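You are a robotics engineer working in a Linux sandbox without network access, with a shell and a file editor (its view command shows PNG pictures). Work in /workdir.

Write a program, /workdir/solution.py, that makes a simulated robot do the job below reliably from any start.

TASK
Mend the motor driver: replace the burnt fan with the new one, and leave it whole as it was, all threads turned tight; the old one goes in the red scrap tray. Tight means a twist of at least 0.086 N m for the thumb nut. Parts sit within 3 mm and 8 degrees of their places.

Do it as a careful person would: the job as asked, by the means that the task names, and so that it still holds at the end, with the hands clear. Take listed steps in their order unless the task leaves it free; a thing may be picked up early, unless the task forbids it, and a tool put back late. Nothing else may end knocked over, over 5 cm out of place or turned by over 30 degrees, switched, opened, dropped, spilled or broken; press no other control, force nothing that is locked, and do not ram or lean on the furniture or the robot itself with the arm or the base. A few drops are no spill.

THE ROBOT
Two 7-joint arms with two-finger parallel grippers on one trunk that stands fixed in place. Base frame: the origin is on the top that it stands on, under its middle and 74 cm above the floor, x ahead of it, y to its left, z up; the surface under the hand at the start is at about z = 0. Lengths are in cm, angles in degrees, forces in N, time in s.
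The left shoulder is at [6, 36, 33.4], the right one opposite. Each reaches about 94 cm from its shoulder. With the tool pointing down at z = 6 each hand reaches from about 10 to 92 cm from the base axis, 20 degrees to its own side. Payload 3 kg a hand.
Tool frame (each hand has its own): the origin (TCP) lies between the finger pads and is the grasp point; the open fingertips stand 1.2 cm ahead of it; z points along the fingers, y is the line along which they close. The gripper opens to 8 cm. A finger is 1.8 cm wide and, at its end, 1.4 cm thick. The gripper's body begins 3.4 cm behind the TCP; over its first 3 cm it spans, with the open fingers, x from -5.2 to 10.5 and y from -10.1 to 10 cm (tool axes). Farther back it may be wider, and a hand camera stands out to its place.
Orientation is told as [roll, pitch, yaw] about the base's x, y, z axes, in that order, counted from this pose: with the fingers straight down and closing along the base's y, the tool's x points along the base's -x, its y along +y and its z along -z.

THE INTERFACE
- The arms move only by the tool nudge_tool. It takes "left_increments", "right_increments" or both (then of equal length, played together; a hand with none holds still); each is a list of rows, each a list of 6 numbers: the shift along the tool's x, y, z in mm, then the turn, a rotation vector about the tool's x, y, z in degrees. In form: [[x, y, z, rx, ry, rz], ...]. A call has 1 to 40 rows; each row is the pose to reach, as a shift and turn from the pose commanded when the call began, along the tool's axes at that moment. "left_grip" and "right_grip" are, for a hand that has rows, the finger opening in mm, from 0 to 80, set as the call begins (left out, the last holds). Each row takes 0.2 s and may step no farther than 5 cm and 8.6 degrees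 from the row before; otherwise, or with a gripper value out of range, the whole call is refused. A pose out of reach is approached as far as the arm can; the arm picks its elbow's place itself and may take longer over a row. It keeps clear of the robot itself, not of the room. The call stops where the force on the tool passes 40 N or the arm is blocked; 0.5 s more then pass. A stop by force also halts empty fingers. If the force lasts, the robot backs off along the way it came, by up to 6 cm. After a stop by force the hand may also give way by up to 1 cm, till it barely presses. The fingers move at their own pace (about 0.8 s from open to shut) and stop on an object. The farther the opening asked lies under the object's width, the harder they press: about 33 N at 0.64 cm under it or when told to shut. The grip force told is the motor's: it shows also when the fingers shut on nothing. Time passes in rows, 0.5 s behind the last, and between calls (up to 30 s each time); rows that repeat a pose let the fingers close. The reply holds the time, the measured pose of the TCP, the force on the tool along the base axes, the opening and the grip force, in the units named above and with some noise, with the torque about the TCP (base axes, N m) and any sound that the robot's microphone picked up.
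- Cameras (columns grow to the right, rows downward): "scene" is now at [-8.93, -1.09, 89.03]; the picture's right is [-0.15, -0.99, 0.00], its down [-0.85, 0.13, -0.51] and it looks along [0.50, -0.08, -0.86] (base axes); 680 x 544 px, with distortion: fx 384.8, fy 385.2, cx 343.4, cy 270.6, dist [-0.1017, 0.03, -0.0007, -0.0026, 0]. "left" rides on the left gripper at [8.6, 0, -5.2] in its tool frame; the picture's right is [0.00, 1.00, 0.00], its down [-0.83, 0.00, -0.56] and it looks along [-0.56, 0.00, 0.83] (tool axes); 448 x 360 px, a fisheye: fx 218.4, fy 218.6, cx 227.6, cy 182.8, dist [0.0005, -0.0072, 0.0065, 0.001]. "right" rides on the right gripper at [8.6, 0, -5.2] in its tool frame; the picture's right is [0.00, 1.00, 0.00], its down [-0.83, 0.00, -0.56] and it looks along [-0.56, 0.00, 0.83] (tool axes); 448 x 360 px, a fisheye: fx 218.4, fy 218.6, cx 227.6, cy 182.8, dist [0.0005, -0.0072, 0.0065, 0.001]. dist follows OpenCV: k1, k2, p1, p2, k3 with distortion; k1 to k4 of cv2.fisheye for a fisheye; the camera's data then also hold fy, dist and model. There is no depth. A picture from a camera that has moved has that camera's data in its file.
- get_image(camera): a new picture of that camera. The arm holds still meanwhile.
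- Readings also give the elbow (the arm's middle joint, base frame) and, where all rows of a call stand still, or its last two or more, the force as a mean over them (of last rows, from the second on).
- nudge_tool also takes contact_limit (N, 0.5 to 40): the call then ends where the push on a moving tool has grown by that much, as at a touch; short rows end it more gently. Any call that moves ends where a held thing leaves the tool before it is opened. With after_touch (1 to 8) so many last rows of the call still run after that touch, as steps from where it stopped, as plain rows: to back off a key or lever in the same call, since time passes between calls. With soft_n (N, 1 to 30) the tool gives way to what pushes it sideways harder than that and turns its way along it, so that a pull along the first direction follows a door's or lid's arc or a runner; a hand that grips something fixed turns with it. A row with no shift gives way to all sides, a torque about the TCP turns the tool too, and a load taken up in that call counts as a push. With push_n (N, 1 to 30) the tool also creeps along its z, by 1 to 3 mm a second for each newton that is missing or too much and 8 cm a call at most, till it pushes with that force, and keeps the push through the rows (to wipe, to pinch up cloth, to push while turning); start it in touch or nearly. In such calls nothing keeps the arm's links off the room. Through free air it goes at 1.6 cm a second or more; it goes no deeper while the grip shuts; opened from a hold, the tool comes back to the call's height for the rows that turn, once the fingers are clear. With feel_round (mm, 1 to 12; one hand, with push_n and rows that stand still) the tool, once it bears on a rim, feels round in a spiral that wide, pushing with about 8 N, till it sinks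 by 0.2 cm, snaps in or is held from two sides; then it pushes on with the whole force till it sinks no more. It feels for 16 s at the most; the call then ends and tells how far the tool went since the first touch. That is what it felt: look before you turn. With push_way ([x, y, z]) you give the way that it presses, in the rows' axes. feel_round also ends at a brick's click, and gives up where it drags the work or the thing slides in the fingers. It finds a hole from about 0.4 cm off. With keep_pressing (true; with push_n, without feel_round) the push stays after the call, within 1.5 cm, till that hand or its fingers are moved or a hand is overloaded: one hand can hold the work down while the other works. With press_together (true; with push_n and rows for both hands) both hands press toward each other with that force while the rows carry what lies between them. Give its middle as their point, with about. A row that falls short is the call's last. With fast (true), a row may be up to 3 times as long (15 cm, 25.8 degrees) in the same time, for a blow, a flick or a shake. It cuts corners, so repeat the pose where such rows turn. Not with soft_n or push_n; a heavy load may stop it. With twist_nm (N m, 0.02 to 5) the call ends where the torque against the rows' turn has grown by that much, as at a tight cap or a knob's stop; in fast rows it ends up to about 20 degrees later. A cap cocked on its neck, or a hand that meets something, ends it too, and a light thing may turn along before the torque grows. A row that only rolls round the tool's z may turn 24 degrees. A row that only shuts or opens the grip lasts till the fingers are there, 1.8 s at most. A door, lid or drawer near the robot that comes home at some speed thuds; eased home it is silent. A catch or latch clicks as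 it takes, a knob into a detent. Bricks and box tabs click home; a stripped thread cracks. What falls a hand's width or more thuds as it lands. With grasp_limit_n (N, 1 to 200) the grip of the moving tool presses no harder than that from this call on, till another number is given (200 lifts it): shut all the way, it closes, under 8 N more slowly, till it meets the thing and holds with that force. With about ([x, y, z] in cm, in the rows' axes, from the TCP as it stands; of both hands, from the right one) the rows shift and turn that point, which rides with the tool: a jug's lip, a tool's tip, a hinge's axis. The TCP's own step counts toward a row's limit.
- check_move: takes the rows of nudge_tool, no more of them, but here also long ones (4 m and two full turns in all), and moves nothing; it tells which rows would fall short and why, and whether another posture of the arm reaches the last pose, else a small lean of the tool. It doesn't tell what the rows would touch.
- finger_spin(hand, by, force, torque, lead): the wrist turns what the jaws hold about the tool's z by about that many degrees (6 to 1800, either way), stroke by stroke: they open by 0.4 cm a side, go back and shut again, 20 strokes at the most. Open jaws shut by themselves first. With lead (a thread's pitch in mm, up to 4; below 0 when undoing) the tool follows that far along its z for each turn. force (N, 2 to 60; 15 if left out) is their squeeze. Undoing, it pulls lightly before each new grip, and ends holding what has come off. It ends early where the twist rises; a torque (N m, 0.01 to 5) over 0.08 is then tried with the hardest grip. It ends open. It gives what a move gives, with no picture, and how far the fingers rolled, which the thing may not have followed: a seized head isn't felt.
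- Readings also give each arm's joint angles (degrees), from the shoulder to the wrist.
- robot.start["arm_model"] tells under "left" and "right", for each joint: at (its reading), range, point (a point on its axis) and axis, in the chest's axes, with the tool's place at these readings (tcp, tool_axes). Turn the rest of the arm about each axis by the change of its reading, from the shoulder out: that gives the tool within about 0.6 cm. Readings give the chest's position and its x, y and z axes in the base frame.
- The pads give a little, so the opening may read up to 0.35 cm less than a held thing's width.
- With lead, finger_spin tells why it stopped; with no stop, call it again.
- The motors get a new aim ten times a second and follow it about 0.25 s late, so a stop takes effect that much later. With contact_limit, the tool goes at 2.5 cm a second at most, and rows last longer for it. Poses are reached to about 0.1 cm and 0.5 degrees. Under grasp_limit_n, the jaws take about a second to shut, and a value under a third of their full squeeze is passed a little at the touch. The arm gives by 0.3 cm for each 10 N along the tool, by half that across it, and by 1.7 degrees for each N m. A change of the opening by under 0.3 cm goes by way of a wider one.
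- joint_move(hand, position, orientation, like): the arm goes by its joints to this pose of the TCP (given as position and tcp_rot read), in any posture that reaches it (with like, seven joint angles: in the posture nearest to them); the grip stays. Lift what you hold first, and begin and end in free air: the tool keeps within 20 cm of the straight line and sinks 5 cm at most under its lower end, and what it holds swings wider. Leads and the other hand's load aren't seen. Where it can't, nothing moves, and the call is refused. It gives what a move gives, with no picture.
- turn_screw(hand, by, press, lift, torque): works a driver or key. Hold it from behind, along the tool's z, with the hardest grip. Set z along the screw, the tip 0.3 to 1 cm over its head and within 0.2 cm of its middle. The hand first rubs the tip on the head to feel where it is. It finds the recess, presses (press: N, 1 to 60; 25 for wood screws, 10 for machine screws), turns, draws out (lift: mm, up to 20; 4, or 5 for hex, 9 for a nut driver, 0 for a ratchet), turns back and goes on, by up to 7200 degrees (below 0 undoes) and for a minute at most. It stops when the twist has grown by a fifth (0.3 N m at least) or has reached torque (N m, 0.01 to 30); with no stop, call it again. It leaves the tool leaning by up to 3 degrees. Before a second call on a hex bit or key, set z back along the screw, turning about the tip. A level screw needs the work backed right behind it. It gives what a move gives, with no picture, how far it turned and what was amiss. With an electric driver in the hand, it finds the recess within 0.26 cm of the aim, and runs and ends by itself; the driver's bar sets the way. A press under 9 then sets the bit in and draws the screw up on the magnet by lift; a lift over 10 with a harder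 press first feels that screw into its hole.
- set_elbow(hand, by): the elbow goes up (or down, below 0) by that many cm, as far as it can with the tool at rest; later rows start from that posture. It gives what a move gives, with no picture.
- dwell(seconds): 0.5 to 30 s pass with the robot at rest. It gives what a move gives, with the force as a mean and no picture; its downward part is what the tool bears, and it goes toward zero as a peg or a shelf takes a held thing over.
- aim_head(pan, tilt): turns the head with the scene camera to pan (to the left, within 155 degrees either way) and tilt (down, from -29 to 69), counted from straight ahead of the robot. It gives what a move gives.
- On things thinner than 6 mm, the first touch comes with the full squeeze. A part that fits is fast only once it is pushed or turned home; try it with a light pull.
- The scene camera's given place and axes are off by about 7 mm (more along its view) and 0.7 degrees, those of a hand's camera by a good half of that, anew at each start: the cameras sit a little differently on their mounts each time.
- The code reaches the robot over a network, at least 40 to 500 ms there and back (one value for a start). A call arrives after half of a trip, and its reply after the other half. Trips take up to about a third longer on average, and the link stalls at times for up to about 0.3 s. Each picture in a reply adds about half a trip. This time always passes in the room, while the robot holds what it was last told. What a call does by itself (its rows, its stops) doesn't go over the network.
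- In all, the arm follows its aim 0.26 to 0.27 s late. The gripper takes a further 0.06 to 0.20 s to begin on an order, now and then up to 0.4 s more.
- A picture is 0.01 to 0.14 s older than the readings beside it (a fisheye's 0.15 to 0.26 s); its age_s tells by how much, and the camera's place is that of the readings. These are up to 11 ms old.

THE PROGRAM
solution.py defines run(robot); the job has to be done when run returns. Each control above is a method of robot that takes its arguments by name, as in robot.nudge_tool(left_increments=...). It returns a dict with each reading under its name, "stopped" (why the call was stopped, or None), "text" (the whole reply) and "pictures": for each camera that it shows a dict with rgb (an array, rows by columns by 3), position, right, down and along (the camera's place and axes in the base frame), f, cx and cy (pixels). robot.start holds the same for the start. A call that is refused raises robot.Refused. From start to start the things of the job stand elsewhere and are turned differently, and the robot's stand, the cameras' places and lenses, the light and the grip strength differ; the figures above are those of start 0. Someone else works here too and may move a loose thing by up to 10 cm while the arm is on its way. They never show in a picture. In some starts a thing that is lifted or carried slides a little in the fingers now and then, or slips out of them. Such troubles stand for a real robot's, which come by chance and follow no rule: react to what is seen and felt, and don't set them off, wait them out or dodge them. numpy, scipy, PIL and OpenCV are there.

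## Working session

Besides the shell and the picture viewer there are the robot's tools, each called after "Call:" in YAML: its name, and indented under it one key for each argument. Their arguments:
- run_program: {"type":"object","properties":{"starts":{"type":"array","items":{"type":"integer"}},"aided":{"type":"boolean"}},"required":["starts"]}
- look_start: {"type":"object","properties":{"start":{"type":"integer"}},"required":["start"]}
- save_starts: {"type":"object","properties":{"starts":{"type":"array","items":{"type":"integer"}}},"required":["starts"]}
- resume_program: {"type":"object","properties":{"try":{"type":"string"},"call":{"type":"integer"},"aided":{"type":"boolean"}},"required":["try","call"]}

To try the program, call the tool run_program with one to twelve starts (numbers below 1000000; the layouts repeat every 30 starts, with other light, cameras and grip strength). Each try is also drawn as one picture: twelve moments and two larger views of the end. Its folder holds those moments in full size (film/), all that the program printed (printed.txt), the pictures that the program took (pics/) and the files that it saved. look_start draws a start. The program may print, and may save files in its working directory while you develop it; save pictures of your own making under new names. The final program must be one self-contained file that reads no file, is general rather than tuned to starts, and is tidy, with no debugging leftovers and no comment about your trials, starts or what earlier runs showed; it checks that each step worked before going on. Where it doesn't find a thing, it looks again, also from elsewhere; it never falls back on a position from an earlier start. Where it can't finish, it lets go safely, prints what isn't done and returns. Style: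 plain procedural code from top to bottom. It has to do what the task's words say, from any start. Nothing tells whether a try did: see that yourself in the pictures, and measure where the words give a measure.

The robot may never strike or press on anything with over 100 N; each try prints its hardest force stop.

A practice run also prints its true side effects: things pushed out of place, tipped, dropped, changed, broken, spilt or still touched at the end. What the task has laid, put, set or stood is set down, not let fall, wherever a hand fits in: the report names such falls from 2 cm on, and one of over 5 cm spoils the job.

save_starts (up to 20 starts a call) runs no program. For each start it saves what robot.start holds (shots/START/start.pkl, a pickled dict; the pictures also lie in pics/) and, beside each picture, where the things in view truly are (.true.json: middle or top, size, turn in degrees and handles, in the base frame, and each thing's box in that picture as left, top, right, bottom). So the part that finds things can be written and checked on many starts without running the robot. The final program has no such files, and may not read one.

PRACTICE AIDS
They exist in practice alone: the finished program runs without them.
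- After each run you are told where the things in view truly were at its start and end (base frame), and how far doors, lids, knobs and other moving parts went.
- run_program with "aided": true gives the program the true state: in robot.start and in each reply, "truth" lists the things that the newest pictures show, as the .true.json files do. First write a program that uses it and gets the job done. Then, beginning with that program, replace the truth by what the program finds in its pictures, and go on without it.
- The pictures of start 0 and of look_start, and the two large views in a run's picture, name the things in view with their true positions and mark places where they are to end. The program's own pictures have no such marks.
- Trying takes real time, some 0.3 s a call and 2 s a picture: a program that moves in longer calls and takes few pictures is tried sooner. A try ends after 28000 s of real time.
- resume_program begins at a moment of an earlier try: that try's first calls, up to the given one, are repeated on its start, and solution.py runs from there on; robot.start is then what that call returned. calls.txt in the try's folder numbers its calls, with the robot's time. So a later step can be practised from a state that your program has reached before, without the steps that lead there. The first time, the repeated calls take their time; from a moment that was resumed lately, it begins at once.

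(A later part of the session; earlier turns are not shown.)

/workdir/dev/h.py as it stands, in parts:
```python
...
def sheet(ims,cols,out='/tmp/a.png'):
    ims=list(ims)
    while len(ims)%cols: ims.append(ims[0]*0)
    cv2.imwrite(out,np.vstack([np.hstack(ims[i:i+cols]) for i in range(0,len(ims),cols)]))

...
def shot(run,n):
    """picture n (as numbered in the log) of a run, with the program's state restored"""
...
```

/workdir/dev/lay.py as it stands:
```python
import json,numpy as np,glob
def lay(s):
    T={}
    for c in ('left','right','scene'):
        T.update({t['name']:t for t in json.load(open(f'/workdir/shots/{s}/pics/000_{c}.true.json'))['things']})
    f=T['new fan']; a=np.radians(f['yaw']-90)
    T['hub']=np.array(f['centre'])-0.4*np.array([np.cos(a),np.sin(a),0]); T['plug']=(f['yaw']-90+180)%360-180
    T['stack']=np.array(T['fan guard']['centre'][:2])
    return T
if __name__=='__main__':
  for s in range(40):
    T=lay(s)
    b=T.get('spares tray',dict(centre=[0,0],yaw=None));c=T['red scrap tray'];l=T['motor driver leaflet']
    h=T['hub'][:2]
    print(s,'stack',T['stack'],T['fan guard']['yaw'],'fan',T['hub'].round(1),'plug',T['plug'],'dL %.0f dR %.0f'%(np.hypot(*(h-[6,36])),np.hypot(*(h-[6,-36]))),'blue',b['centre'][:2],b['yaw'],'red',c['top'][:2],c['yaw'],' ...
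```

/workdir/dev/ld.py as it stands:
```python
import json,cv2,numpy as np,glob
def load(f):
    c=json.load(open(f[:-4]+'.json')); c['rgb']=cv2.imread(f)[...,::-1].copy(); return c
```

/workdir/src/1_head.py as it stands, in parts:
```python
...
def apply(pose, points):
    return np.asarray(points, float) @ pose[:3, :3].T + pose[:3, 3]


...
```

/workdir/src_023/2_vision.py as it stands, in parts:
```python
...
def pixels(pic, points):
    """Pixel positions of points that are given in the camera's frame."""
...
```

```bash
cd /workdir && cat dev/log.py && cat dev/h.py && cat dev/ed.py && cat dev/x_drop.py && cat dev/dig.py
```

```text
# ================= development logging
import time as _time, functools as _ft
_depth = [0]
def _v(T):
    return np.round(np.r_[T[:3, 3], Rotation.from_matrix(T[:3, :3]).as_euler("ZYX", degrees=True)], 2).tolist()
def _s(a):
    if isinstance(a, np.ndarray) and a.shape == (4, 4): return str(_v(a)).replace(' ', '')
    if isinstance(a, (tuple, list)) and len(a) < 5: return '(' + ' '.join(_s(b) for b in a) + ')'
    if isinstance(a, dict) and 'rgb' in a: return 'pic'
    if isinstance(a, (float, np.floating)): return '%.2f' % a
    if isinstance(a, (str, int, bool, np.bool_)) or a is None: return str(a)
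    return ''
def _p(*a): print('%6.0f' % readings.get('time_s', 0), ' ' * _depth[0], *a, flush=True)
def _extra(r):
    return ' / '.join(l for l in r['text'].split('\n') if l and not l.startswith(('left_', 'right_', 'chest', 'head', 'time_s', 'left joints', 'right joints')))[:200]
def _wrap(name, enter=False, state=None):
    f = globals()[name]
    @_ft.wraps(f)
    def g(*a, **k):
        args = ' '.join(filter(None, (_s(x) for x in a))) + ''.join(' %s=%s' % i for i in k.items())
        if enter: _p('>', name, args); _depth[0] += 1
        try: r = f(*a, **k)
        except Setback as e:
            _p('!', name, args, e); raise
        finally: _depth[0] -= enter
        if not enter or r is not None or state: _p(name, args, '->', _s(r), state(*a) if state else '')
        return r
    globals()[name] = g
def _hand(robot=None, h='left', *a):
    h = h if h in ('left', 'right') else 'left'
    return 'at %s j3 %.0f gap %.2f F%s T%s %s' % (_s(hand_pose(h)), readings[h + '_joint angles'][2], gap(h), readings[h + '_ft_force'], readings[h + '_ft_torque'][2], _extra(readings))
for _n in ('set_up', 'take_off', 'put_on', 'pick_up', 'put_down', 'search', 'survey_again', 'unscrew', 'slip_over_studs', 'tighten', 'calibrate'): _wrap(_n, True)
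for _n in ('best_grip', 'resting_place', 'is_seated', 'is_bare', 'spotted', 'aligned_by_lid', 'survey'): _wrap(_n)
_wrap('tray_seen', state=lambda p, n: _s(places[n]))
for _n in ('glide', 'press', 'spin', 'settle', 'travel', 'set_grip', 'roll'): _wrap(_n, state=_hand)
for _n in ('take_hold', 'follow_slide'): _wrap(_n, state=lambda *a: _s(held['pose']))
_swing = swing
def swing(robot, hand, goal, angles):
    try: ok = _swing(robot, hand, goal, angles)
    except Setback as e:
        _p('swing ended', e, _hand(robot, hand), 'goal', _s(goal)); raise
    if not ok: _p('REFUSED', hand, _s(goal), np.round(angles))
    elif _extra(readings): _p('swing said', _extra(readings))
    return ok
_route = route
def route(hand, goal, refused):
    t = _time.process_time(); way = _route(hand, goal, refused)
    if way is None or len(way) > 1: _p('route', way and [np.round(_v(p)[:4]).astype(int).tolist() for p, a in way], 'cpu %.1f' % (_time.process_time() - t), readings[hand + '_joint angles'] if way is None else '')
    return way
_picture = picture
_seen = {}; _log = []
def picture(robot, camera):
    noted(robot.dwell(seconds=0.5)); check_hold(robot)
    r = robot.get_image(camera=camera)
    out = []
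    for t in r.get('truth', []):
        if 'centre' in t and 'rotor' not in t['name']:
            key = (t['name'], tuple(t['centre']), t['yaw'], t['tilt'])
            if key not in _seen: _seen[key] = 1; out.append('%s %s y%s t%s' % key)
    _seen['n'] = _seen.get('n', 0) + 1
    _p('picture', _seen['n'], camera, '; '.join(out))
    pic = r['pictures'][camera]
    place = (given_place(pic) if camera == "scene" else hand_pose(camera)) @ cameras[camera]
    _log.append(dict(camera=camera, place=place, hand=None if camera == 'scene' else hand_pose(camera), places=dict(places), held=dict(held), mounted=list(mounted), truth=r.get('truth'), readings={k: v for k, v in readings.items() if k not in ('pictures', 'truth')}, time=readings['time_s']))
    return prepared(pic, place)
_run = run
def run(robot):
    try: _run(robot)
    finally:
        import pickle; pickle.dump(_log, open('log.pkl', 'wb'))
        print('cameras', {k: _s(v) for k, v in cameras.items() if k != 'lid'})
        print('\n'.join([' ' * 100] * 32))
import sys,glob,json,pickle,time; sys.path.insert(0,'/workdir/dev')
for f in sorted(glob.glob('/workdir/src/[0-9]_*.py')): exec(compile(open(f).read(),f,'exec'))
from ld import load
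from lay import lay
np.set_printoptions(suppress=True,linewidth=200)
def vec(T): return np.r_[T[:3,3],Rotation.from_matrix(T[:3,:3]).as_euler('ZYX',degrees=True)]
def draw(pic,shape,pose,sc=3,im=None,edges=True):
    if im is None: im=cv2.resize(pic['rgb'][...,::-1],None,fx=sc,fy=sc,interpolation=cv2.INTER_CUBIC)
    seen=inv(pic['place'])@pose
    for u in pixels(pic,apply(seen,outline(shape,inv(seen)[:3,3]))): cv2.circle(im,tuple(np.round((u+0.5)*sc-0.5).astype(int).tolist()),1,(0,0,255),-1)
    if edges:
        for u in edges_near(pic,shape,seen,1.5)[1]: cv2.circle(im,tuple(np.round((u+0.5)*sc-0.5).astype(int).tolist()),1,(0,255,0),-1)
    return im
def crop(pic,shape,pose,sc=3,half=200,**k):
    im=draw(pic,shape,pose,sc,**k); u=(pixels(pic,apply(inv(pic['place'])@pose,shape[:,:3])).mean(0)*sc).astype(int)
    im=cv2.copyMakeBorder(im,half,half,half,half,0); u=np.clip(u,0,[im.shape[1]-2*half,im.shape[0]-2*half]); return im[u[1]:u[1]+2*half,u[0]:u[0]+2*half].copy()
def sheet(ims,cols,out='/tmp/a.png'):
    ims=list(ims)
    while len(ims)%cols: ims.append(ims[0]*0)
    cv2.imwrite(out,np.vstack([np.hstack(ims[i:i+cols]) for i in range(0,len(ims),cols)]))

def raw(f):
    p=load(f); return prepared(p,given_place(p))
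def shot(run,n):
    """picture n (as numbered in the log) of a run, with the program's state restored"""
    e=pickle.load(open(f'/workdir/runs/{run}/log.pkl','rb'))[n-1]
    f=[f for f in sorted(glob.glob(f'/workdir/runs/{run}/pics/*.png'),key=lambda f:int(f.split('/')[-1].split('_')[0])) if not f.split('/')[-1].startswith('000_')][n-1]
    readings.update(pickle.load(open('/workdir/shots/0/start.pkl','rb')))
    places.clear(); places.update(e['places']); held.clear(); held.update(e['held']); mounted[:]=e['mounted']
    readings.update(e.get('readings',{}))
    if e['hand'] is not None: readings[e['camera']+'_position']=e['hand'][:3,3]; readings[e['camera']+'_tcp_rot']=vec(e['hand'])[3:][::-1]
    return dict(prepared(load(f),e['place']),file=f,truth=e['truth'])
def plan_map(sc=9):
    """top view of the obstacles; returns image and a function from x,y to pixel"""
    im=np.full((85*sc,135*sc,3),255,np.uint8); px=lambda x,y:(int((78-y)*sc),int((72-x)*sc))
    for z,c in ((12,(215,215,215)),(0.5,(90,90,90))):
        g=lattice(np.arange(-12,70,0.25),np.arange(-55,75,0.25),[z]); d=distances(g,obstacles())
        for p in g[d<0]: cv2.circle(im,px(*p[:2]),1,c,-1)
    for x in range(0,70,10): cv2.putText(im,str(x),px(x,77),0,0.4,(0,0,0))
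    for y in range(-50,80,10): cv2.putText(im,str(y),px(-12,y),0,0.4,(0,0,0))
    return im,px
def sub(path, old, new, count=1):
    s=open(path).read(); assert old in s, (path, old[:60]); open(path,'w').write(s.replace(old,new,count))
def between(path, a, b, new):
    s=open(path).read(); i=s.index(a); j=s.index(b,i) if b else len(s); open(path,'w').write(s[:i]+new+s[j:])
H,V,R,L,J=('/workdir/src/'+n for n in ('1_head.py','2_vision.py','3_room.py','4_look.py','5_job.py'))

TRUE = {"new fan": "new fan", "burnt fan": "burnt fan", "guard": "fan guard", "filter": "dust filter", "near nut": "thumb nut", "far nut": "thumb nut"}
def drop_pose(name, rng):
    d = places['driver']; w = WIDTH[name] / 2; u = rng.uniform(); yaw = rng.choice([0, 0, -90, 180]) + rng.uniform(-30, 30)
    if u < 0.3 and name != 'new fan':
        a = rng.uniform(0, 6.28); v = np.array([np.cos(a), np.sin(a)]); v /= np.abs(v).max()
        return 'stack', d @ frame(*(v * (2.5 + rng.uniform(-0.4, 0.8) * w)), 11.5, yaw)
    if u < 0.6:
        e = rng.uniform(-0.3, 0.8) * w; k = rng.integers(4)
        xy = [(4.14 + e, rng.uniform(-4, 9)), (-5.8 - e, rng.uniform(-4, 9)), (rng.uniform(-5, 4), -4.9 - e), (rng.uniform(-5, 4), 9.95 + e)][k]
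        return 'lid', d @ frame(*xy, 11.8, yaw)
    if u < 0.7:
        return 'tray', places['scrap tray'] @ frame(yaw=90 * rng.integers(4)) @ frame(6.5 + rng.uniform(-0.5, 0.5) * w, rng.uniform(-4, 4), 11.5, yaw)
    while True:
        p = np.array([rng.uniform(14, 44), rng.uniform(-20, 30), 0.5])
        if distances(p[None], obstacles())[0] > 3.5: return 'leaned', frame(*p[:2], rng.uniform(9, 13), rng.uniform(-180, 180), rng.uniform(35, 70))

def _run(robot):
    noted(robot.start); mounted[:] = ["burnt fan", "filter", "guard", *STUDS]
    set_up(robot)
    rng = np.random.default_rng(int(abs(places['new fan'][0, 3]) * 1000) if 'new fan' in places else 1)
    for name in ("near nut", "far nut", "guard", "filter", "burnt fan", "new fan"):
        try:
            if name == 'new fan': pick_up(robot, name)
            else: lift_off(robot, name)
            hand = held['hand']
            for _ in range(30):
                kind, pose = drop_pose(name, rng)
                try: travel(robot, hand, carrying_to(pose)); break
                except NoWay: continue
            held.clear(); set_grip(robot, hand, 8); noted(robot.dwell(seconds=2))
            _p('DROP', name, kind, _s(pose))
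        except Setback as e:
            _p('SETBACK', e); back_off(robot)
            if name in mounted: continue
            pose = leads.get(name, places['driver'])
        try:
            if hand != 'left': park(robot, hand)
            def where():
                ts = [t for t in _log[-1]['truth'] if t['name'] == TRUE[name] and not any(n in STUDS and n != name and norm(np.array(t['centre'][:2]) - q[:2, 3]) < 0.6 for n, q in list(places.items()) + [(m, seat(m)) for m in mounted])]
                return ts[0] if ts else None
            park(robot, 'left'); picture(robot, 'scene'); t = where(); _log[-1].update(part=name, true=t, lead=pose)
            at = t['centre'][:2] if t else pose[:2, 3]; n = 0
            for yaw in (0, -90, 180, 60, -135):
                try: travel(robot, 'left', frame(*at, 14, yaw) @ frame(1.5, 0.5))
                except NoWay: continue
                picture(robot, 'left'); t = where() or t; _log[-1].update(part=name, true=t, lead=pose); n += 1
                if n == 3: break
            _p('LANDED', name, t and (t['centre'], t['yaw'], t['tilt'], t['foot_top_z']))
            if t and t['centre'][2] < 5.5: places[name] = frame(*t['centre'][:2], max(0, t['centre'][2] - HEIGHT[name] / 2), t['yaw'])
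        except Setback as e:
            _p('SETBACK', e); back_off(robot)
    park(robot, 'left')
import sys,re,glob
for d in sorted(glob.glob('/workdir/runs/%s*'%sys.argv[1]),key=lambda d:int(d.split('start')[-1])):
    print('==',d.split('/')[-1]); last=None; seen={}
    for i,l in enumerate(open(d+'/printed.txt')):
        l=l.rstrip(); out=None
        m=re.search(r'(take_hold|follow_slide).*-> None (\[.*\])',l)
        if m:
            v=eval(m.group(2))
            if m.group(1)=='follow_slide' and last and (max(abs(a-b) for a,b in zip(v[:3],last[:3]))>0.2 or abs(v[4]-last[4])>2): out='%s SLIDE %s -> %s'%(l[:6],last,v)
            last=v
        elif re.search(r'Trying again|Not done|REFUSED|swing (said|ended)|heard|Error|is_bare.*False|is_seated.*False|> search|> survey_again|aligned_by_lid.*None|spotted.*None|tray_seen.*False|feel_round|force on the tool passed|blocked|out of reach',l): out=re.sub(' +',' ',l)
        if out:
            k=re.sub(r'[-\d.]+','',out); seen[k]=seen.get(k,0)+1
            if seen[k]<=2: print(' %d:'%(i+1),out[:int(sys.argv[2]) if len(sys.argv)>2 else 210])
```

```bash
cd /workdir && grep -h "LANDED" runs/024_start*/printed.txt | cut -c1-220; ls runs | tail -30
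```

```text
   264  LANDED near nut ([27.7, 8.2, 0.7], -26.0, 0, [0.0, 1.4])
   509  LANDED far nut ([25.8, -1.2, 0.7], -7.0, 180, [0.0, 1.4])
   558  LANDED guard ([12.2, 5.5, 0.5], 33.0, 180, [0.0, 0.9])
   623  LANDED filter ([11.7, -6.6, 0.5], -31.0, 0, [0.0, 0.9])
   675  LANDED burnt fan ([25.2, 10.1, 5.4], 72.0, 19, [3.6, 7.2])
   730  LANDED new fan ([9.8, 11.3, 1.0], 127.0, 180, [0.0, 2.0])
   273  LANDED near nut ([42.0, 4.1, 0.7], 18.0, 180, [0.0, 1.4])
   498  LANDED far nut ([31.9, 6.9, 4.3], -106.0, 180, [3.6, 5.0])
   552  LANDED guard ([47.9, -9.8, 0.5], 100.0, 180, [0.0, 0.9])
   610  LANDED filter ([29.2, -33.0, 0.5], -41.0, 180, [0.0, 0.9])
   664  LANDED burnt fan ([19.7, -5.3, 1.0], -140.0, 0, [0.0, 2.0])
   718  LANDED new fan ([18.8, -1.0, 2.1], 91.0, 152, [0.0, 4.1])
   253  LANDED near nut ([29.0, 10.2, 4.6], -178.0, 90, [3.3, 6.0])
   490  LANDED far nut ([31.2, 14.0, 4.3], 83.0, 0, [3.6, 5.0])
   536  LANDED guard ([29.0, 11.1, 5.7], 86.0, 45, [3.6, 7.8])
   662  LANDED new fan ([31.3, -18.2, 2.5], -3.0, 90, [0.0, 5.0])
   275  LANDED near nut ([33.6, -7.5, 0.8], 83.0, 35, [-0.5, 2.2])
   513  LANDED far nut ([21.4, -2.1, 1.0], 152.0, 90, [-0.3, 2.4])
   566  LANDED guard ([14.1, -6.5, 0.5], -85.0, 0, [0.0, 0.9])
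   602  LANDED filter ([45.8, -24.3, 0.6], -55.0, 177, [0.0, 1.2])
   689  LANDED burnt fan ([39.4, 1.9, 1.0], -93.0, 180, [0.0, 2.0])
   749  LANDED new fan ([13.6, 3.1, 1.0], -95.0, 180, [0.0, 2.0])
   255  LANDED near nut ([26.0, 17.2, 0.7], 9.0, 180, [0.0, 1.4])
   508  LANDED far nut ([23.9, -15.6, 0.8], -97.0, 35, [-0.5, 2.2])
   565  LANDED guard ([40.7, 0.5, 0.8], -105.0, 0, [0.3, 1.2])
   650  LANDED filter ([24.8, -11.9, 0.5], -177.0, 0, [0.0, 0.9])
   707  LANDED burnt fan ([29.2, -15.1, 1.5], 62.0, 169, [0.0, 3.1])
   772  LANDED new fan ([10.1, 75.1, 13.1], 0.0, 5, [11.9, 14.3])
   310  LANDED near nut ([41.5, 6.1, 0.9], 80.0, 44, [-0.5, 2.3])
   550  LANDED far nut ([33.8, -2.3, 0.7], -129.0, 180, [0.0, 1.4])
   599  LANDED guard ([20.9, 10.0, 0.5], -84.0, 180, [0.0, 0.9])
   654  LANDED filter ([38.5, 8.5, 2.2], -94.0, 43, [0.0, 4.4])
   716  LANDED burnt fan ([33.8, 19.1, 2.3], 87.0, 37, [0.0, 4.6])
   776  LANDED new fan ([33.9, 25.5, 1.0], 173.0, 0, [0.0, 2.0])
   297  LANDED near nut ([36.5, -6.3, 1.0], -82.0, 90, [-0.3, 2.2])
   535  LANDED far nut ([33.0, -4.4, 0.7], -91.0, 180, [0.0, 1.4])
   588  LANDED guard ([14.7, -8.1, 0.5], -64.0, 180, [0.0, 0.9])
   670  LANDED filter ([33.9, -0.1, 0.8], 1.0, 172, [0.0, 1.6])
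   725  LANDED burnt fan ([19.4, -7.9, 2.8], -90.0, 131, [0.0, 5.7])
   828  LANDED new fan ([36.7, -3.2, 3.4], -22.0, 126, [0.0, 6.8])
   291  LANDED near nut ([40.5, 0.4, 1.1], 73.0, 151, [-0.2, 2.4])
   523  LANDED far nut ([21.3, -2.9, 4.3], 93.0, 0, [3.6, 5.0])
   574  LANDED guard ([38.9, -5.7, 0.5], -73.0, 180, [0.0, 0.9])
   628  LANDED filter ([28.0, -12.5, 2.5], -31.0, 90, [0.0, 5.0])
   677  LANDED burnt fan ([35.5, 17.1, 1.0], -109.0, 0, [0.0, 2.0])
   762  LANDED new fan ([37.8, 3.8, 1.0], -80.0, 180, [0.0, 2.0])
   277  LANDED near nut ([25.7, -1.3, 0.7], -75.0, 180, [0.0, 1.4])
   552  LANDED far nut ([46.4, -15.6, 1.0], -109.0, 90, [0.0, 2.1])
   603  LANDED guard ([26.4, -2.3, 1.4], 170.0, 15, [0.0, 2.7])
   650  LANDED filter ([18.5, 6.4, 1.7], -90.0, 33, [0.0, 3.5])
   706  LANDED burnt fan ([26.8, -8.9, 1.0], 98.0, 180, [0.0, 2.0])
   759  LANDED new fan ([35.2, 14.4, 1.0], -42.0, 0, [0.0, 2.0])
   261  LANDED near nut ([15.5, -9.8, 0.8], 124.0, 35, [-0.5, 2.2])
   481  LANDED far nut ([15.5, -2.8, 1.0], -86.0, 90, [-0.3, 2.3])
   528  LANDED guard ([40.0, 1.8, 0.5], 2.0, 180, [0.0, 0.9])
   560  LANDED filter ([19.0, 29.3, 0.5], -177.0, 180, [0.0, 0.9])
   596  LANDED burnt fan ([24.8, 22.6, 1.0], -151.0, 0, [0.0, 2.0])
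   642  LANDED new fan ([8.6, 15.1, 1.0], -85.0, 0, [0.0, 2.0])
   275  LANDED near nut ([6.6, -31.6, 1.0], -56.0, 90, [-0.4, 2.5])
   557  LANDED far nut ([37.5, -23.4, 0.7], -72.0, 180, [0.0, 1.4])
   612  LANDED guard ([22.8, 0.0, 0.5], -90.0, 180, [0.0, 0.9])
   671  LANDED filter ([29.5, -13.3, 0.5], 19.0, 0, [0.0, 0.9])
   733  LANDED burnt fan ([17.3, -1.6, 1.0], 94.0, 180, [0.0, 2.0])
   803  LANDED new fan ([26.1, -16.7, 3.0], 21.0, 90, [-0.2, 6.1])
   290  LANDED near nut ([42.9, 1.3, 0.8], 107.0, 36, [-0.5, 2.2])
   518  LANDED far nut ([30.3, -7.3, 0.7], -4.0, 180, [0.0, 1.4])
   575  LANDED guard ([22.7, -2.5, 0.5], 94.0, 0, [0.0, 0.9])
   624  LANDED filter ([23.0, 3.4, 0.5], -7.0, 180, [0.0, 0.9])
   674  LANDED burnt fan ([32.8, 14.9, 2.5], 160.0, 33, [-0.4, 5.3])
   733  LANDED new fan None
022_start3
022_start4
022_start6
022_start7
022_start8
022_start9
023_start1
023_start10
023_start11
023_start12
023_start13
023_start14
023_start3
023_start4
023_start6
023_start7
023_start8
023_start9
024_start12
024_start15
024_start16
024_start17
024_start18
024_start19
024_start20
024_start21
024_start22
024_start23
024_start25
024_start26
```

```bash
cd /workdir && cat > dev/u1.py <<'EOF'
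from h import *
import os
items=[]
for d in sorted(glob.glob('/workdir/runs/024_start*')):
    run=d.split('/')[-1]; log=pickle.load(open(d+'/log.pkl','rb'))
    for n,e in enumerate(log,1):
        if e.get('part') and e.get('true') and e['camera']=='left': items.append((run,n,e['part'],e['true']))
pickle.dump(items,open('/tmp/items.pkl','wb')); print(len(items)); print(items[0])
ims=[]; seen=set()
for run,n,part,t in items:
    if t['tilt']>170 and (run,part) not in seen:
        seen.add((run,part))
        pic=shot(run,n); u=pixels(pic,apply(inv(pic['place']),t['centre'])); half=30 if 'nut' in part else 75
        im=cv2.copyMakeBorder(pic['rgb'][...,::-1],200,200,200,200,0); x,y=(u+200).astype(int)
        im=cv2.resize(im[y-half:y+half,x-half:x+half],(300,300),interpolation=cv2.INTER_CUBIC)
        cv2.putText(im,f'{run[9:]} {n} {part}',(3,14),0,0.5,(0,0,255)); ims.append((part,im))
ims.sort(key=lambda a:a[0][-3:]+a[0])
pick=[]
for p in ('near nut','far nut','guard','filter','burnt fan','new fan'): pick+=[im for q,im in ims if q==p][:3 if 'nut' in p else 4]
sheet(pick[:20],5)
EOF
cd dev && python3 u1.py
```

```text
176
('024_start12', 10, 'near nut', {'name': 'thumb nut', 'centre': [27.7, 8.2, 0.7], 'size': [2.0, 2.0, 1.4], 'yaw': -26.0, 'tilt': 0, 'foot_top_z': [0.0, 1.4]})
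```

View /tmp/a.png

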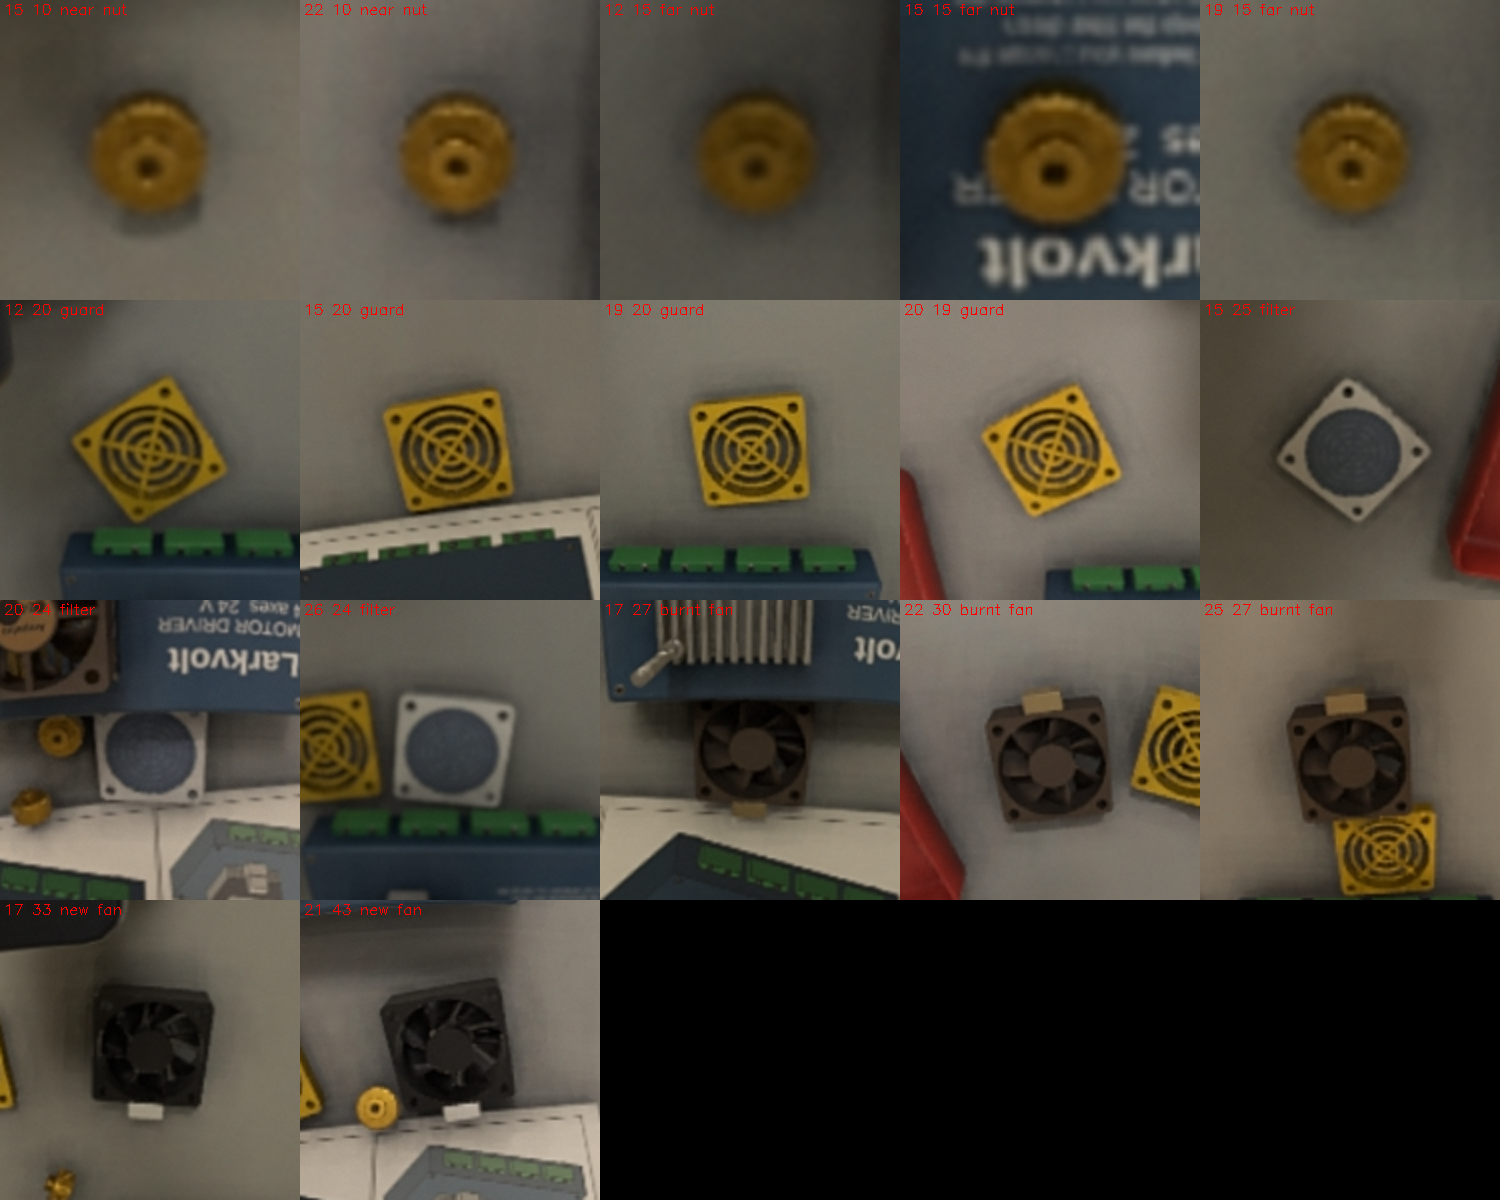

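```bash
cd /workdir && cat > dev/u2.py <<'EOF'
from h import *
items=pickle.load(open('/tmp/items.pkl','rb'))
rows=[]
for part in ('guard','filter'):
  for test in (lambda t:t<3, lambda t:t>176, lambda t: 14<t<170):
    ims=[]
    for run,n,p,t in items:
        if p==part and test(t['tilt']) and len(ims)<5 and (n%2==0 or 14<t['tilt']<170):
            pic=shot(run,n); u=pixels(pic,apply(inv(pic['place']),t['centre'])); half=55
            im=cv2.copyMakeBorder(pic['rgb'][...,::-1],200,200,200,200,0); x,y=(u+200).astype(int)
            im=cv2.resize(im[y-half:y+half,x-half:x+half],(300,300),interpolation=cv2.INTER_CUBIC)
            cv2.putText(im,f'{run[9:]} {n} {part} t{t["tilt"]}',(3,14),0,0.5,(0,0,255)); ims.append(im)
    while len(ims)<5: ims.append(np.zeros((300,300,3),np.uint8))
    rows+=ims
sheet(rows,5)
EOF
cd dev && python3 u2.py
```

```text
(no output)
```

View /tmp/a.png

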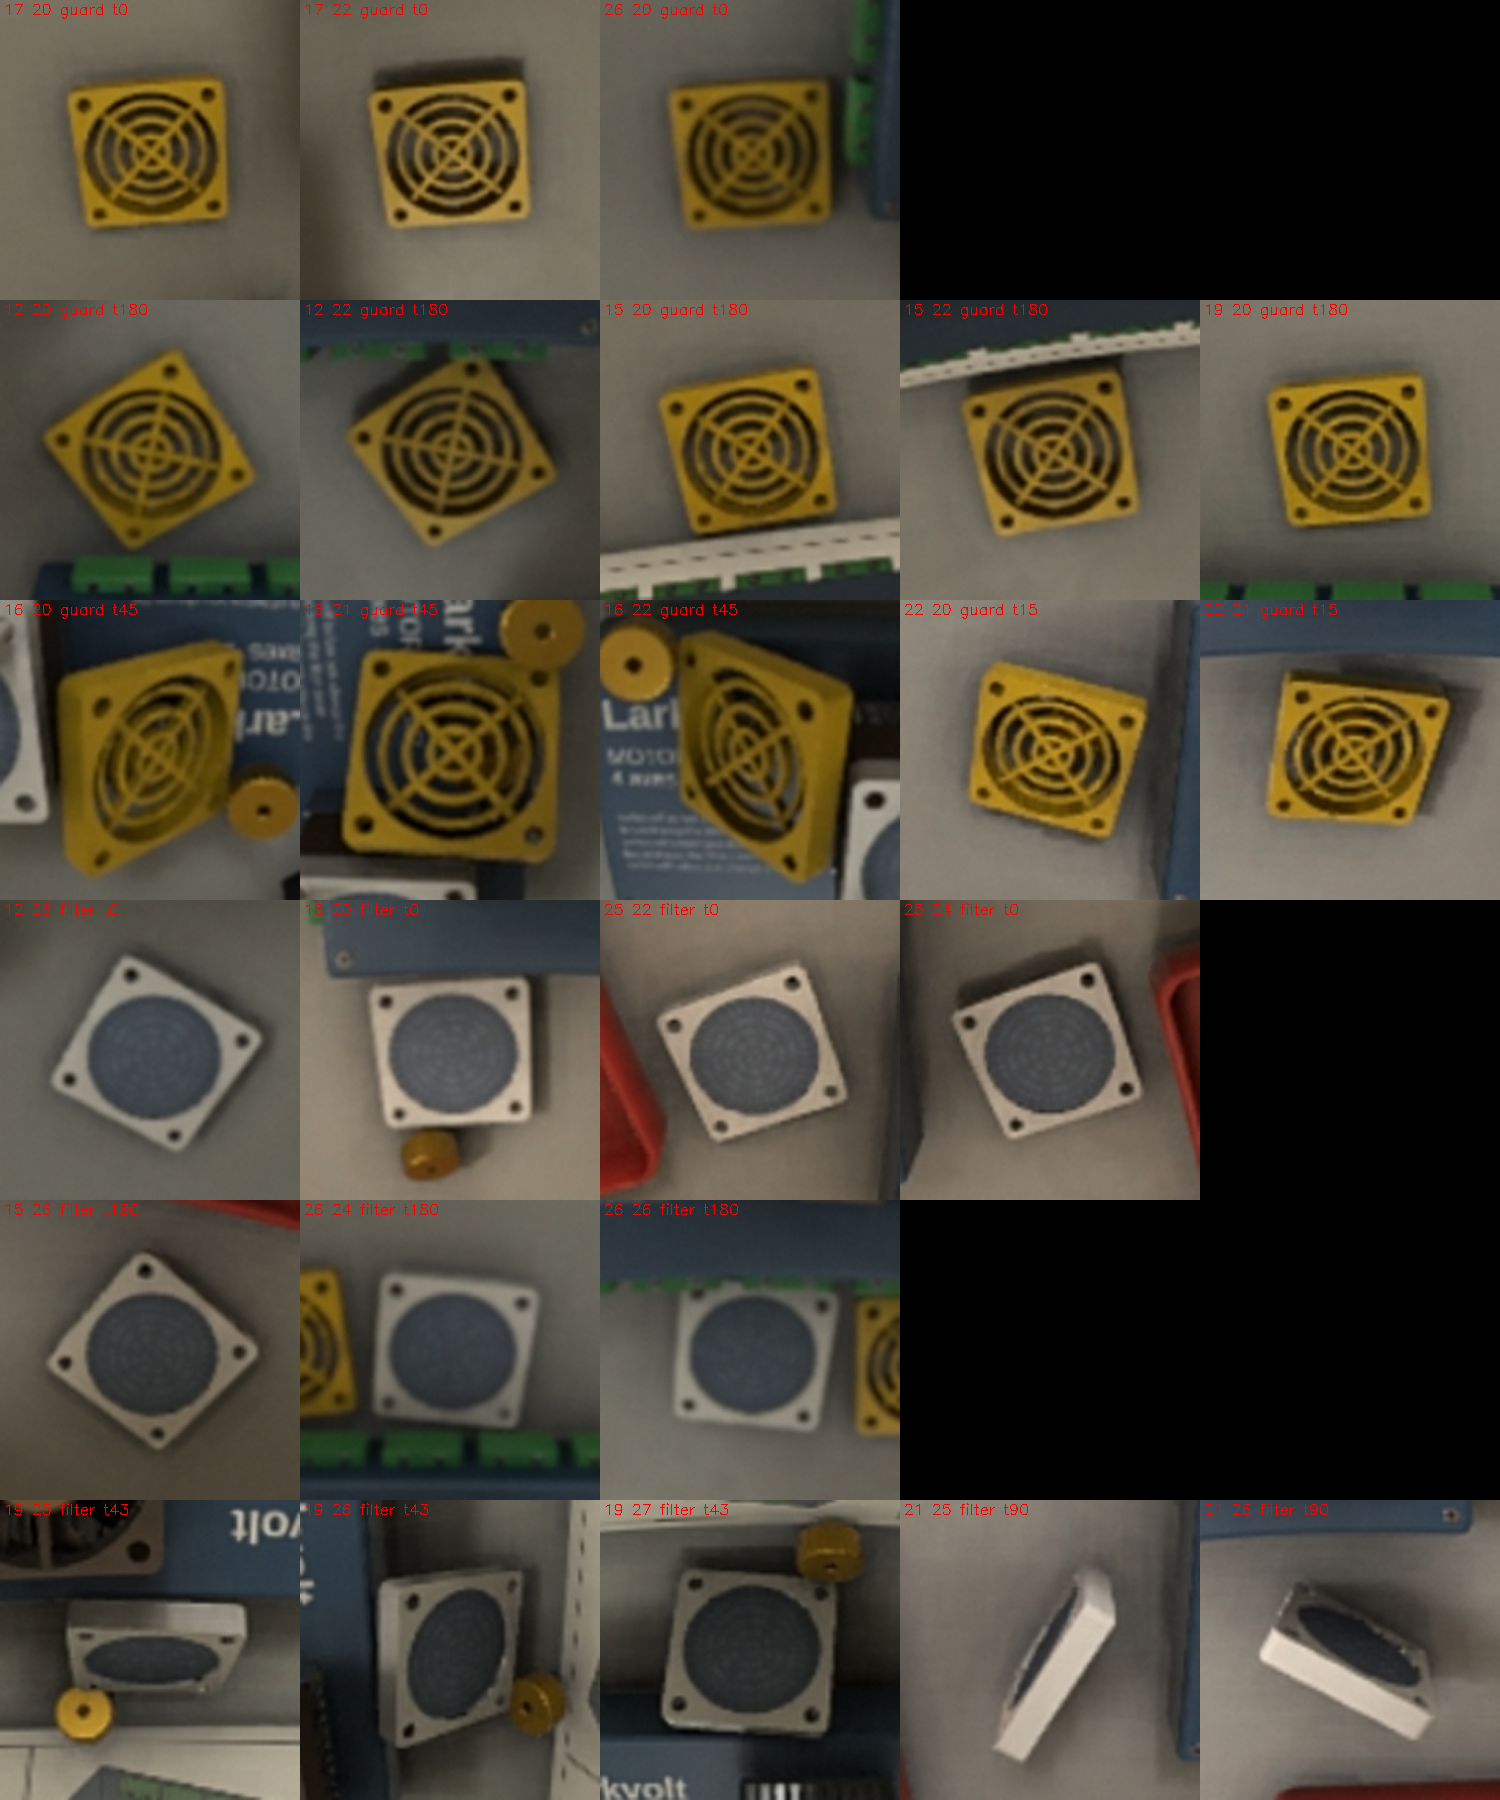

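```bash
cd /workdir && cat > dev/u3.py <<'EOF'
from h import *
items=pickle.load(open('/tmp/items.pkl','rb'))
rows=[]
for key,half,cnt in (('nut',28,18),('fan',75,18)):
    ims=[]
    for run,n,p,t in items:
        if key in p and 14<t['tilt']<170 and len(ims)<cnt and t['centre'][2]<9:
            pic=shot(run,n); u=pixels(pic,apply(inv(pic['place']),t['centre']))
            im=cv2.copyMakeBorder(pic['rgb'][...,::-1],200,200,200,200,0); x,y=(u+200).astype(int)
            im=cv2.resize(im[y-half:y+half,x-half:x+half],(240,240),interpolation=cv2.INTER_CUBIC)
            cv2.putText(im,f'{run[9:]} {n} {p} t{t["tilt"]}',(3,14),0,0.5,(0,0,255)); ims.append(im)
    rows+=ims
sheet(rows,6)
EOF
cd dev && python3 u3.py
```

```text
(no output)
```

View /tmp/a.png

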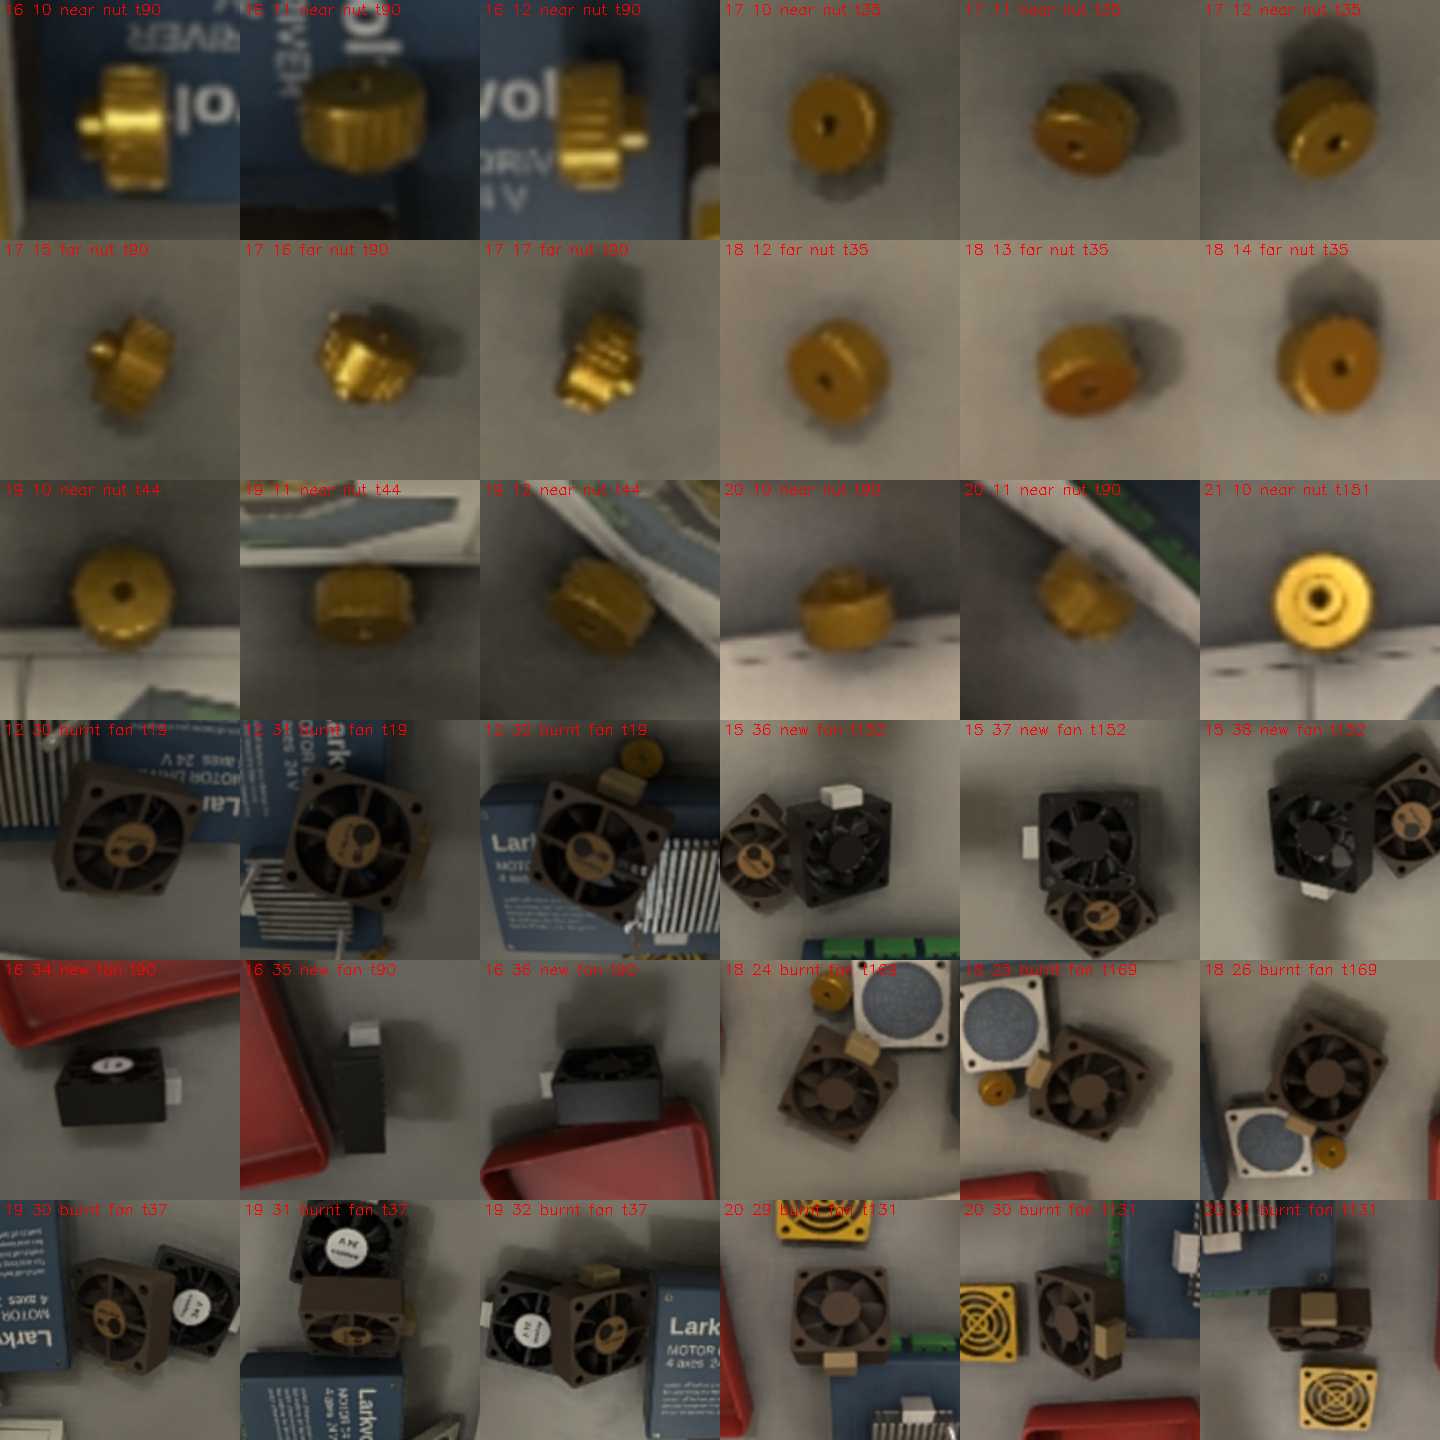

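```bash
cd /workdir && grep -l -i "left the tool\|slipped out" runs/*/printed.txt; for f in runs/023_start3 runs/023_start4; do echo == $f; grep -n -v '^ *$' $f/printed.txt | grep -B7 -A3 "slipped out" | grep -v "^--" | cut -c1-190 | head -48; done
```

```text
runs/017_start0/printed.txt
runs/023_start3/printed.txt
runs/023_start4/printed.txt
== runs/023_start3
316:   850   picture 49 left 
317:   852   settle left [35.96,15.98,3.15,0.04,-0.0,0.0] -> None at [35.96,15.95,3.16,0.2,0.1,-0.1] j3 -0 gap 3.21 F[-0.4, -0.2, 0.1] T0.01 
318:   854   glide left [35.96,15.98,1.45,0.04,-0.0,0.0] 0.30 4 -> True at [35.97,16.08,1.47,-0.3,0.1,-0.1] j3 0 gap 3.21 F[0.2, 0.3, -0.9] T0.02 
319:   856   set_grip left 0 -> None at [35.97,16.07,1.48,-0.3,0.1,-0.1] j3 0 gap 1.95 F[0.1, 0.4, -0.1] T0.02 
320:   856   take_hold left far nut [35.96,15.98,-0.0,0.04,-0.0,0.0] -> None [-0.0,0.0,-1.48,-0.0,-0.1,0.1]
321:   859   glide left [35.97,16.07,4.48,-0.3,0.1,-0.1] touch=15 -> True at [36.02,16.03,4.39,-0.3,0.1,-0.1] j3 -1 gap 1.95 F[0.1, 0.0, -0.4] T0.0 
322:   859  > slip_over_studs far nut
323:   860   swing ended the far nut has slipped out of the fingers at [31.72,9.36,13.02,-0.2,0.0,-0.1] j3 1 gap 0.00 F[-0.4, 0.4, -1.2] T-0.01  goal [31.67,9.35,13.0,-0.28,-0.0,0.0]
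324:   860   ! travel left [31.67,9.35,13.0,-0.28,-0.0,0.0] the far nut has slipped out of the fingers
325:   860   ! slip_over_studs far nut the far nut has slipped out of the fingers
326:Trying again: the far nut has slipped out of the fingers.
327:   860  > pick_up far nut
328:   860   > search far nut
329:   862    swing ended the left arm was stopped on its way at [31.72,9.36,13.0,-0.3,0.1,-0.1] j3 1 gap 0.00 F[0.4, -0.4, -0.4] T-0.01 stopped (left hand): the held thing left the tool; th
== runs/023_start4
110:   477  > put_down 
111:   477   resting_place guard () -> [14.0,-10.0,0.0,-0.0,0.0,0.0] 
112:   477   route [[34, 0, 16, 0], [14, -10, 13, 0]] cpu 1.1 
113:   482   travel left [14.01,-10.0,13.0,-0.0,0.1,0.0] -> None at [14.01,-10.04,12.97,0.1,0.1,-0.0] j3 3 gap 4.91 F[0.2, 0.3, -0.5] T0.03 
114:   483   picture 17 left dust filter (22.1, 1.4, 7.5) y-90.0 t0; fan guard (14.1, -10.0, 12.0) y-90.0 t0; burnt fan (21.7, 1.4, 6.0) y-90.0 t0
115:   483   follow_slide pic -> None [-0.03,0.0,-1.38,-0.0,-0.1,0.0]
116:   483   is_bare pic [14.0,-10.0,0.0,-0.0,0.0,0.0] -> True 
117:   485   swing ended the guard has slipped out of the fingers at [14.03,-9.97,3.4,0.1,0.1,-0.1] j3 0 gap 3.91 F[0.3, 1.1, -0.3] T0.02  goal [14.03,-10.0,3.38,-0.0,0.1,-0.0]
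118:   485   ! travel left [14.03,-10.0,3.38,-0.0,0.1,-0.0] the guard has slipped out of the fingers
119:   485   ! put_down  the guard has slipped out of the fingers
120:Trying again: the guard has slipped out of the fingers.
121:   485  glide left [14.03,-9.97,13.0,0.1,0.1,-0.1] touch=15 -> False at [14.02,-9.96,3.35,0.1,0.1,-0.1] j3 0 gap 0.00 F[-0.4, -0.1, -1.2] T-0.01 stopped in row 1 (left hand): the held th
122:   485  > search guard
123:   487   route [[34, 0, 34, 0], [10, 78, 48, 90]] cpu 1.3 
134:   514  settle left [22.05,1.31,9.6,0.09,-0.0,-0.0] -> None at [22.04,1.31,9.59,-0.2,0.2,0.1] j3 8 gap 6.22 F[-0.3, -0.7, 0.2] T0.0 
135:   516  glide left [22.05,1.31,8.4,0.09,-0.0,-0.0] 0.30 4 -> True at [22.05,1.36,8.41,0.4,-0.3,-0.0] j3 2 gap 6.22 F[-0.2, 0.6, -0.2] T0.0 
136:   518  set_grip left 0 -> None at [22.05,1.35,8.4,0.4,-0.3,-0.0] j3 2 gap 4.91 F[-0.4, -0.3, -0.4] T-0.04 
137:   518  take_hold left filter [22.05,1.31,7.0,0.09,-0.0,-0.0] -> None [-0.01,0.0,-1.4,-0.0,0.3,-0.0]
138:   522  glide left [22.05,1.35,12.5,0.4,-0.3,-0.0] 0.30 12 -> True at [22.09,1.3,12.53,0.4,-0.3,-0.0] j3 3 gap 4.91 F[0.3, 0.4, 0.4] T0.0 
139:   522  > put_down 
140:   522   resting_place filter () -> [40.0,34.0,0.0,0.09,0.0,0.0] 
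141:   525   swing ended the filter has slipped out of the fingers at [39.99,32.78,12.98,0.1,-0.2,-0.5] j3 0 gap 0.02 F[-0.7, -0.7, -0.2] T0.02 heard: thud / stopped (left hand): the held th
142:   525   ! travel left [40.0,34.0,13.0,0.09,-0.3,0.0] the filter has slipped out of the fingers
143:cameras {'left': '[-8.8,-0.11,5.54,90.02,-0.09,145.65]', 'right': '[-8.62,0.0,5.15,89.97,-0.02,145.72]', 'scene': '[-0.01,0.93,-0.52,0.0,0.0,0.0]'}
176:Traceback (most recent call last):
177:  File "<frozen runpy>", line 203, in _run_module_as_main
```

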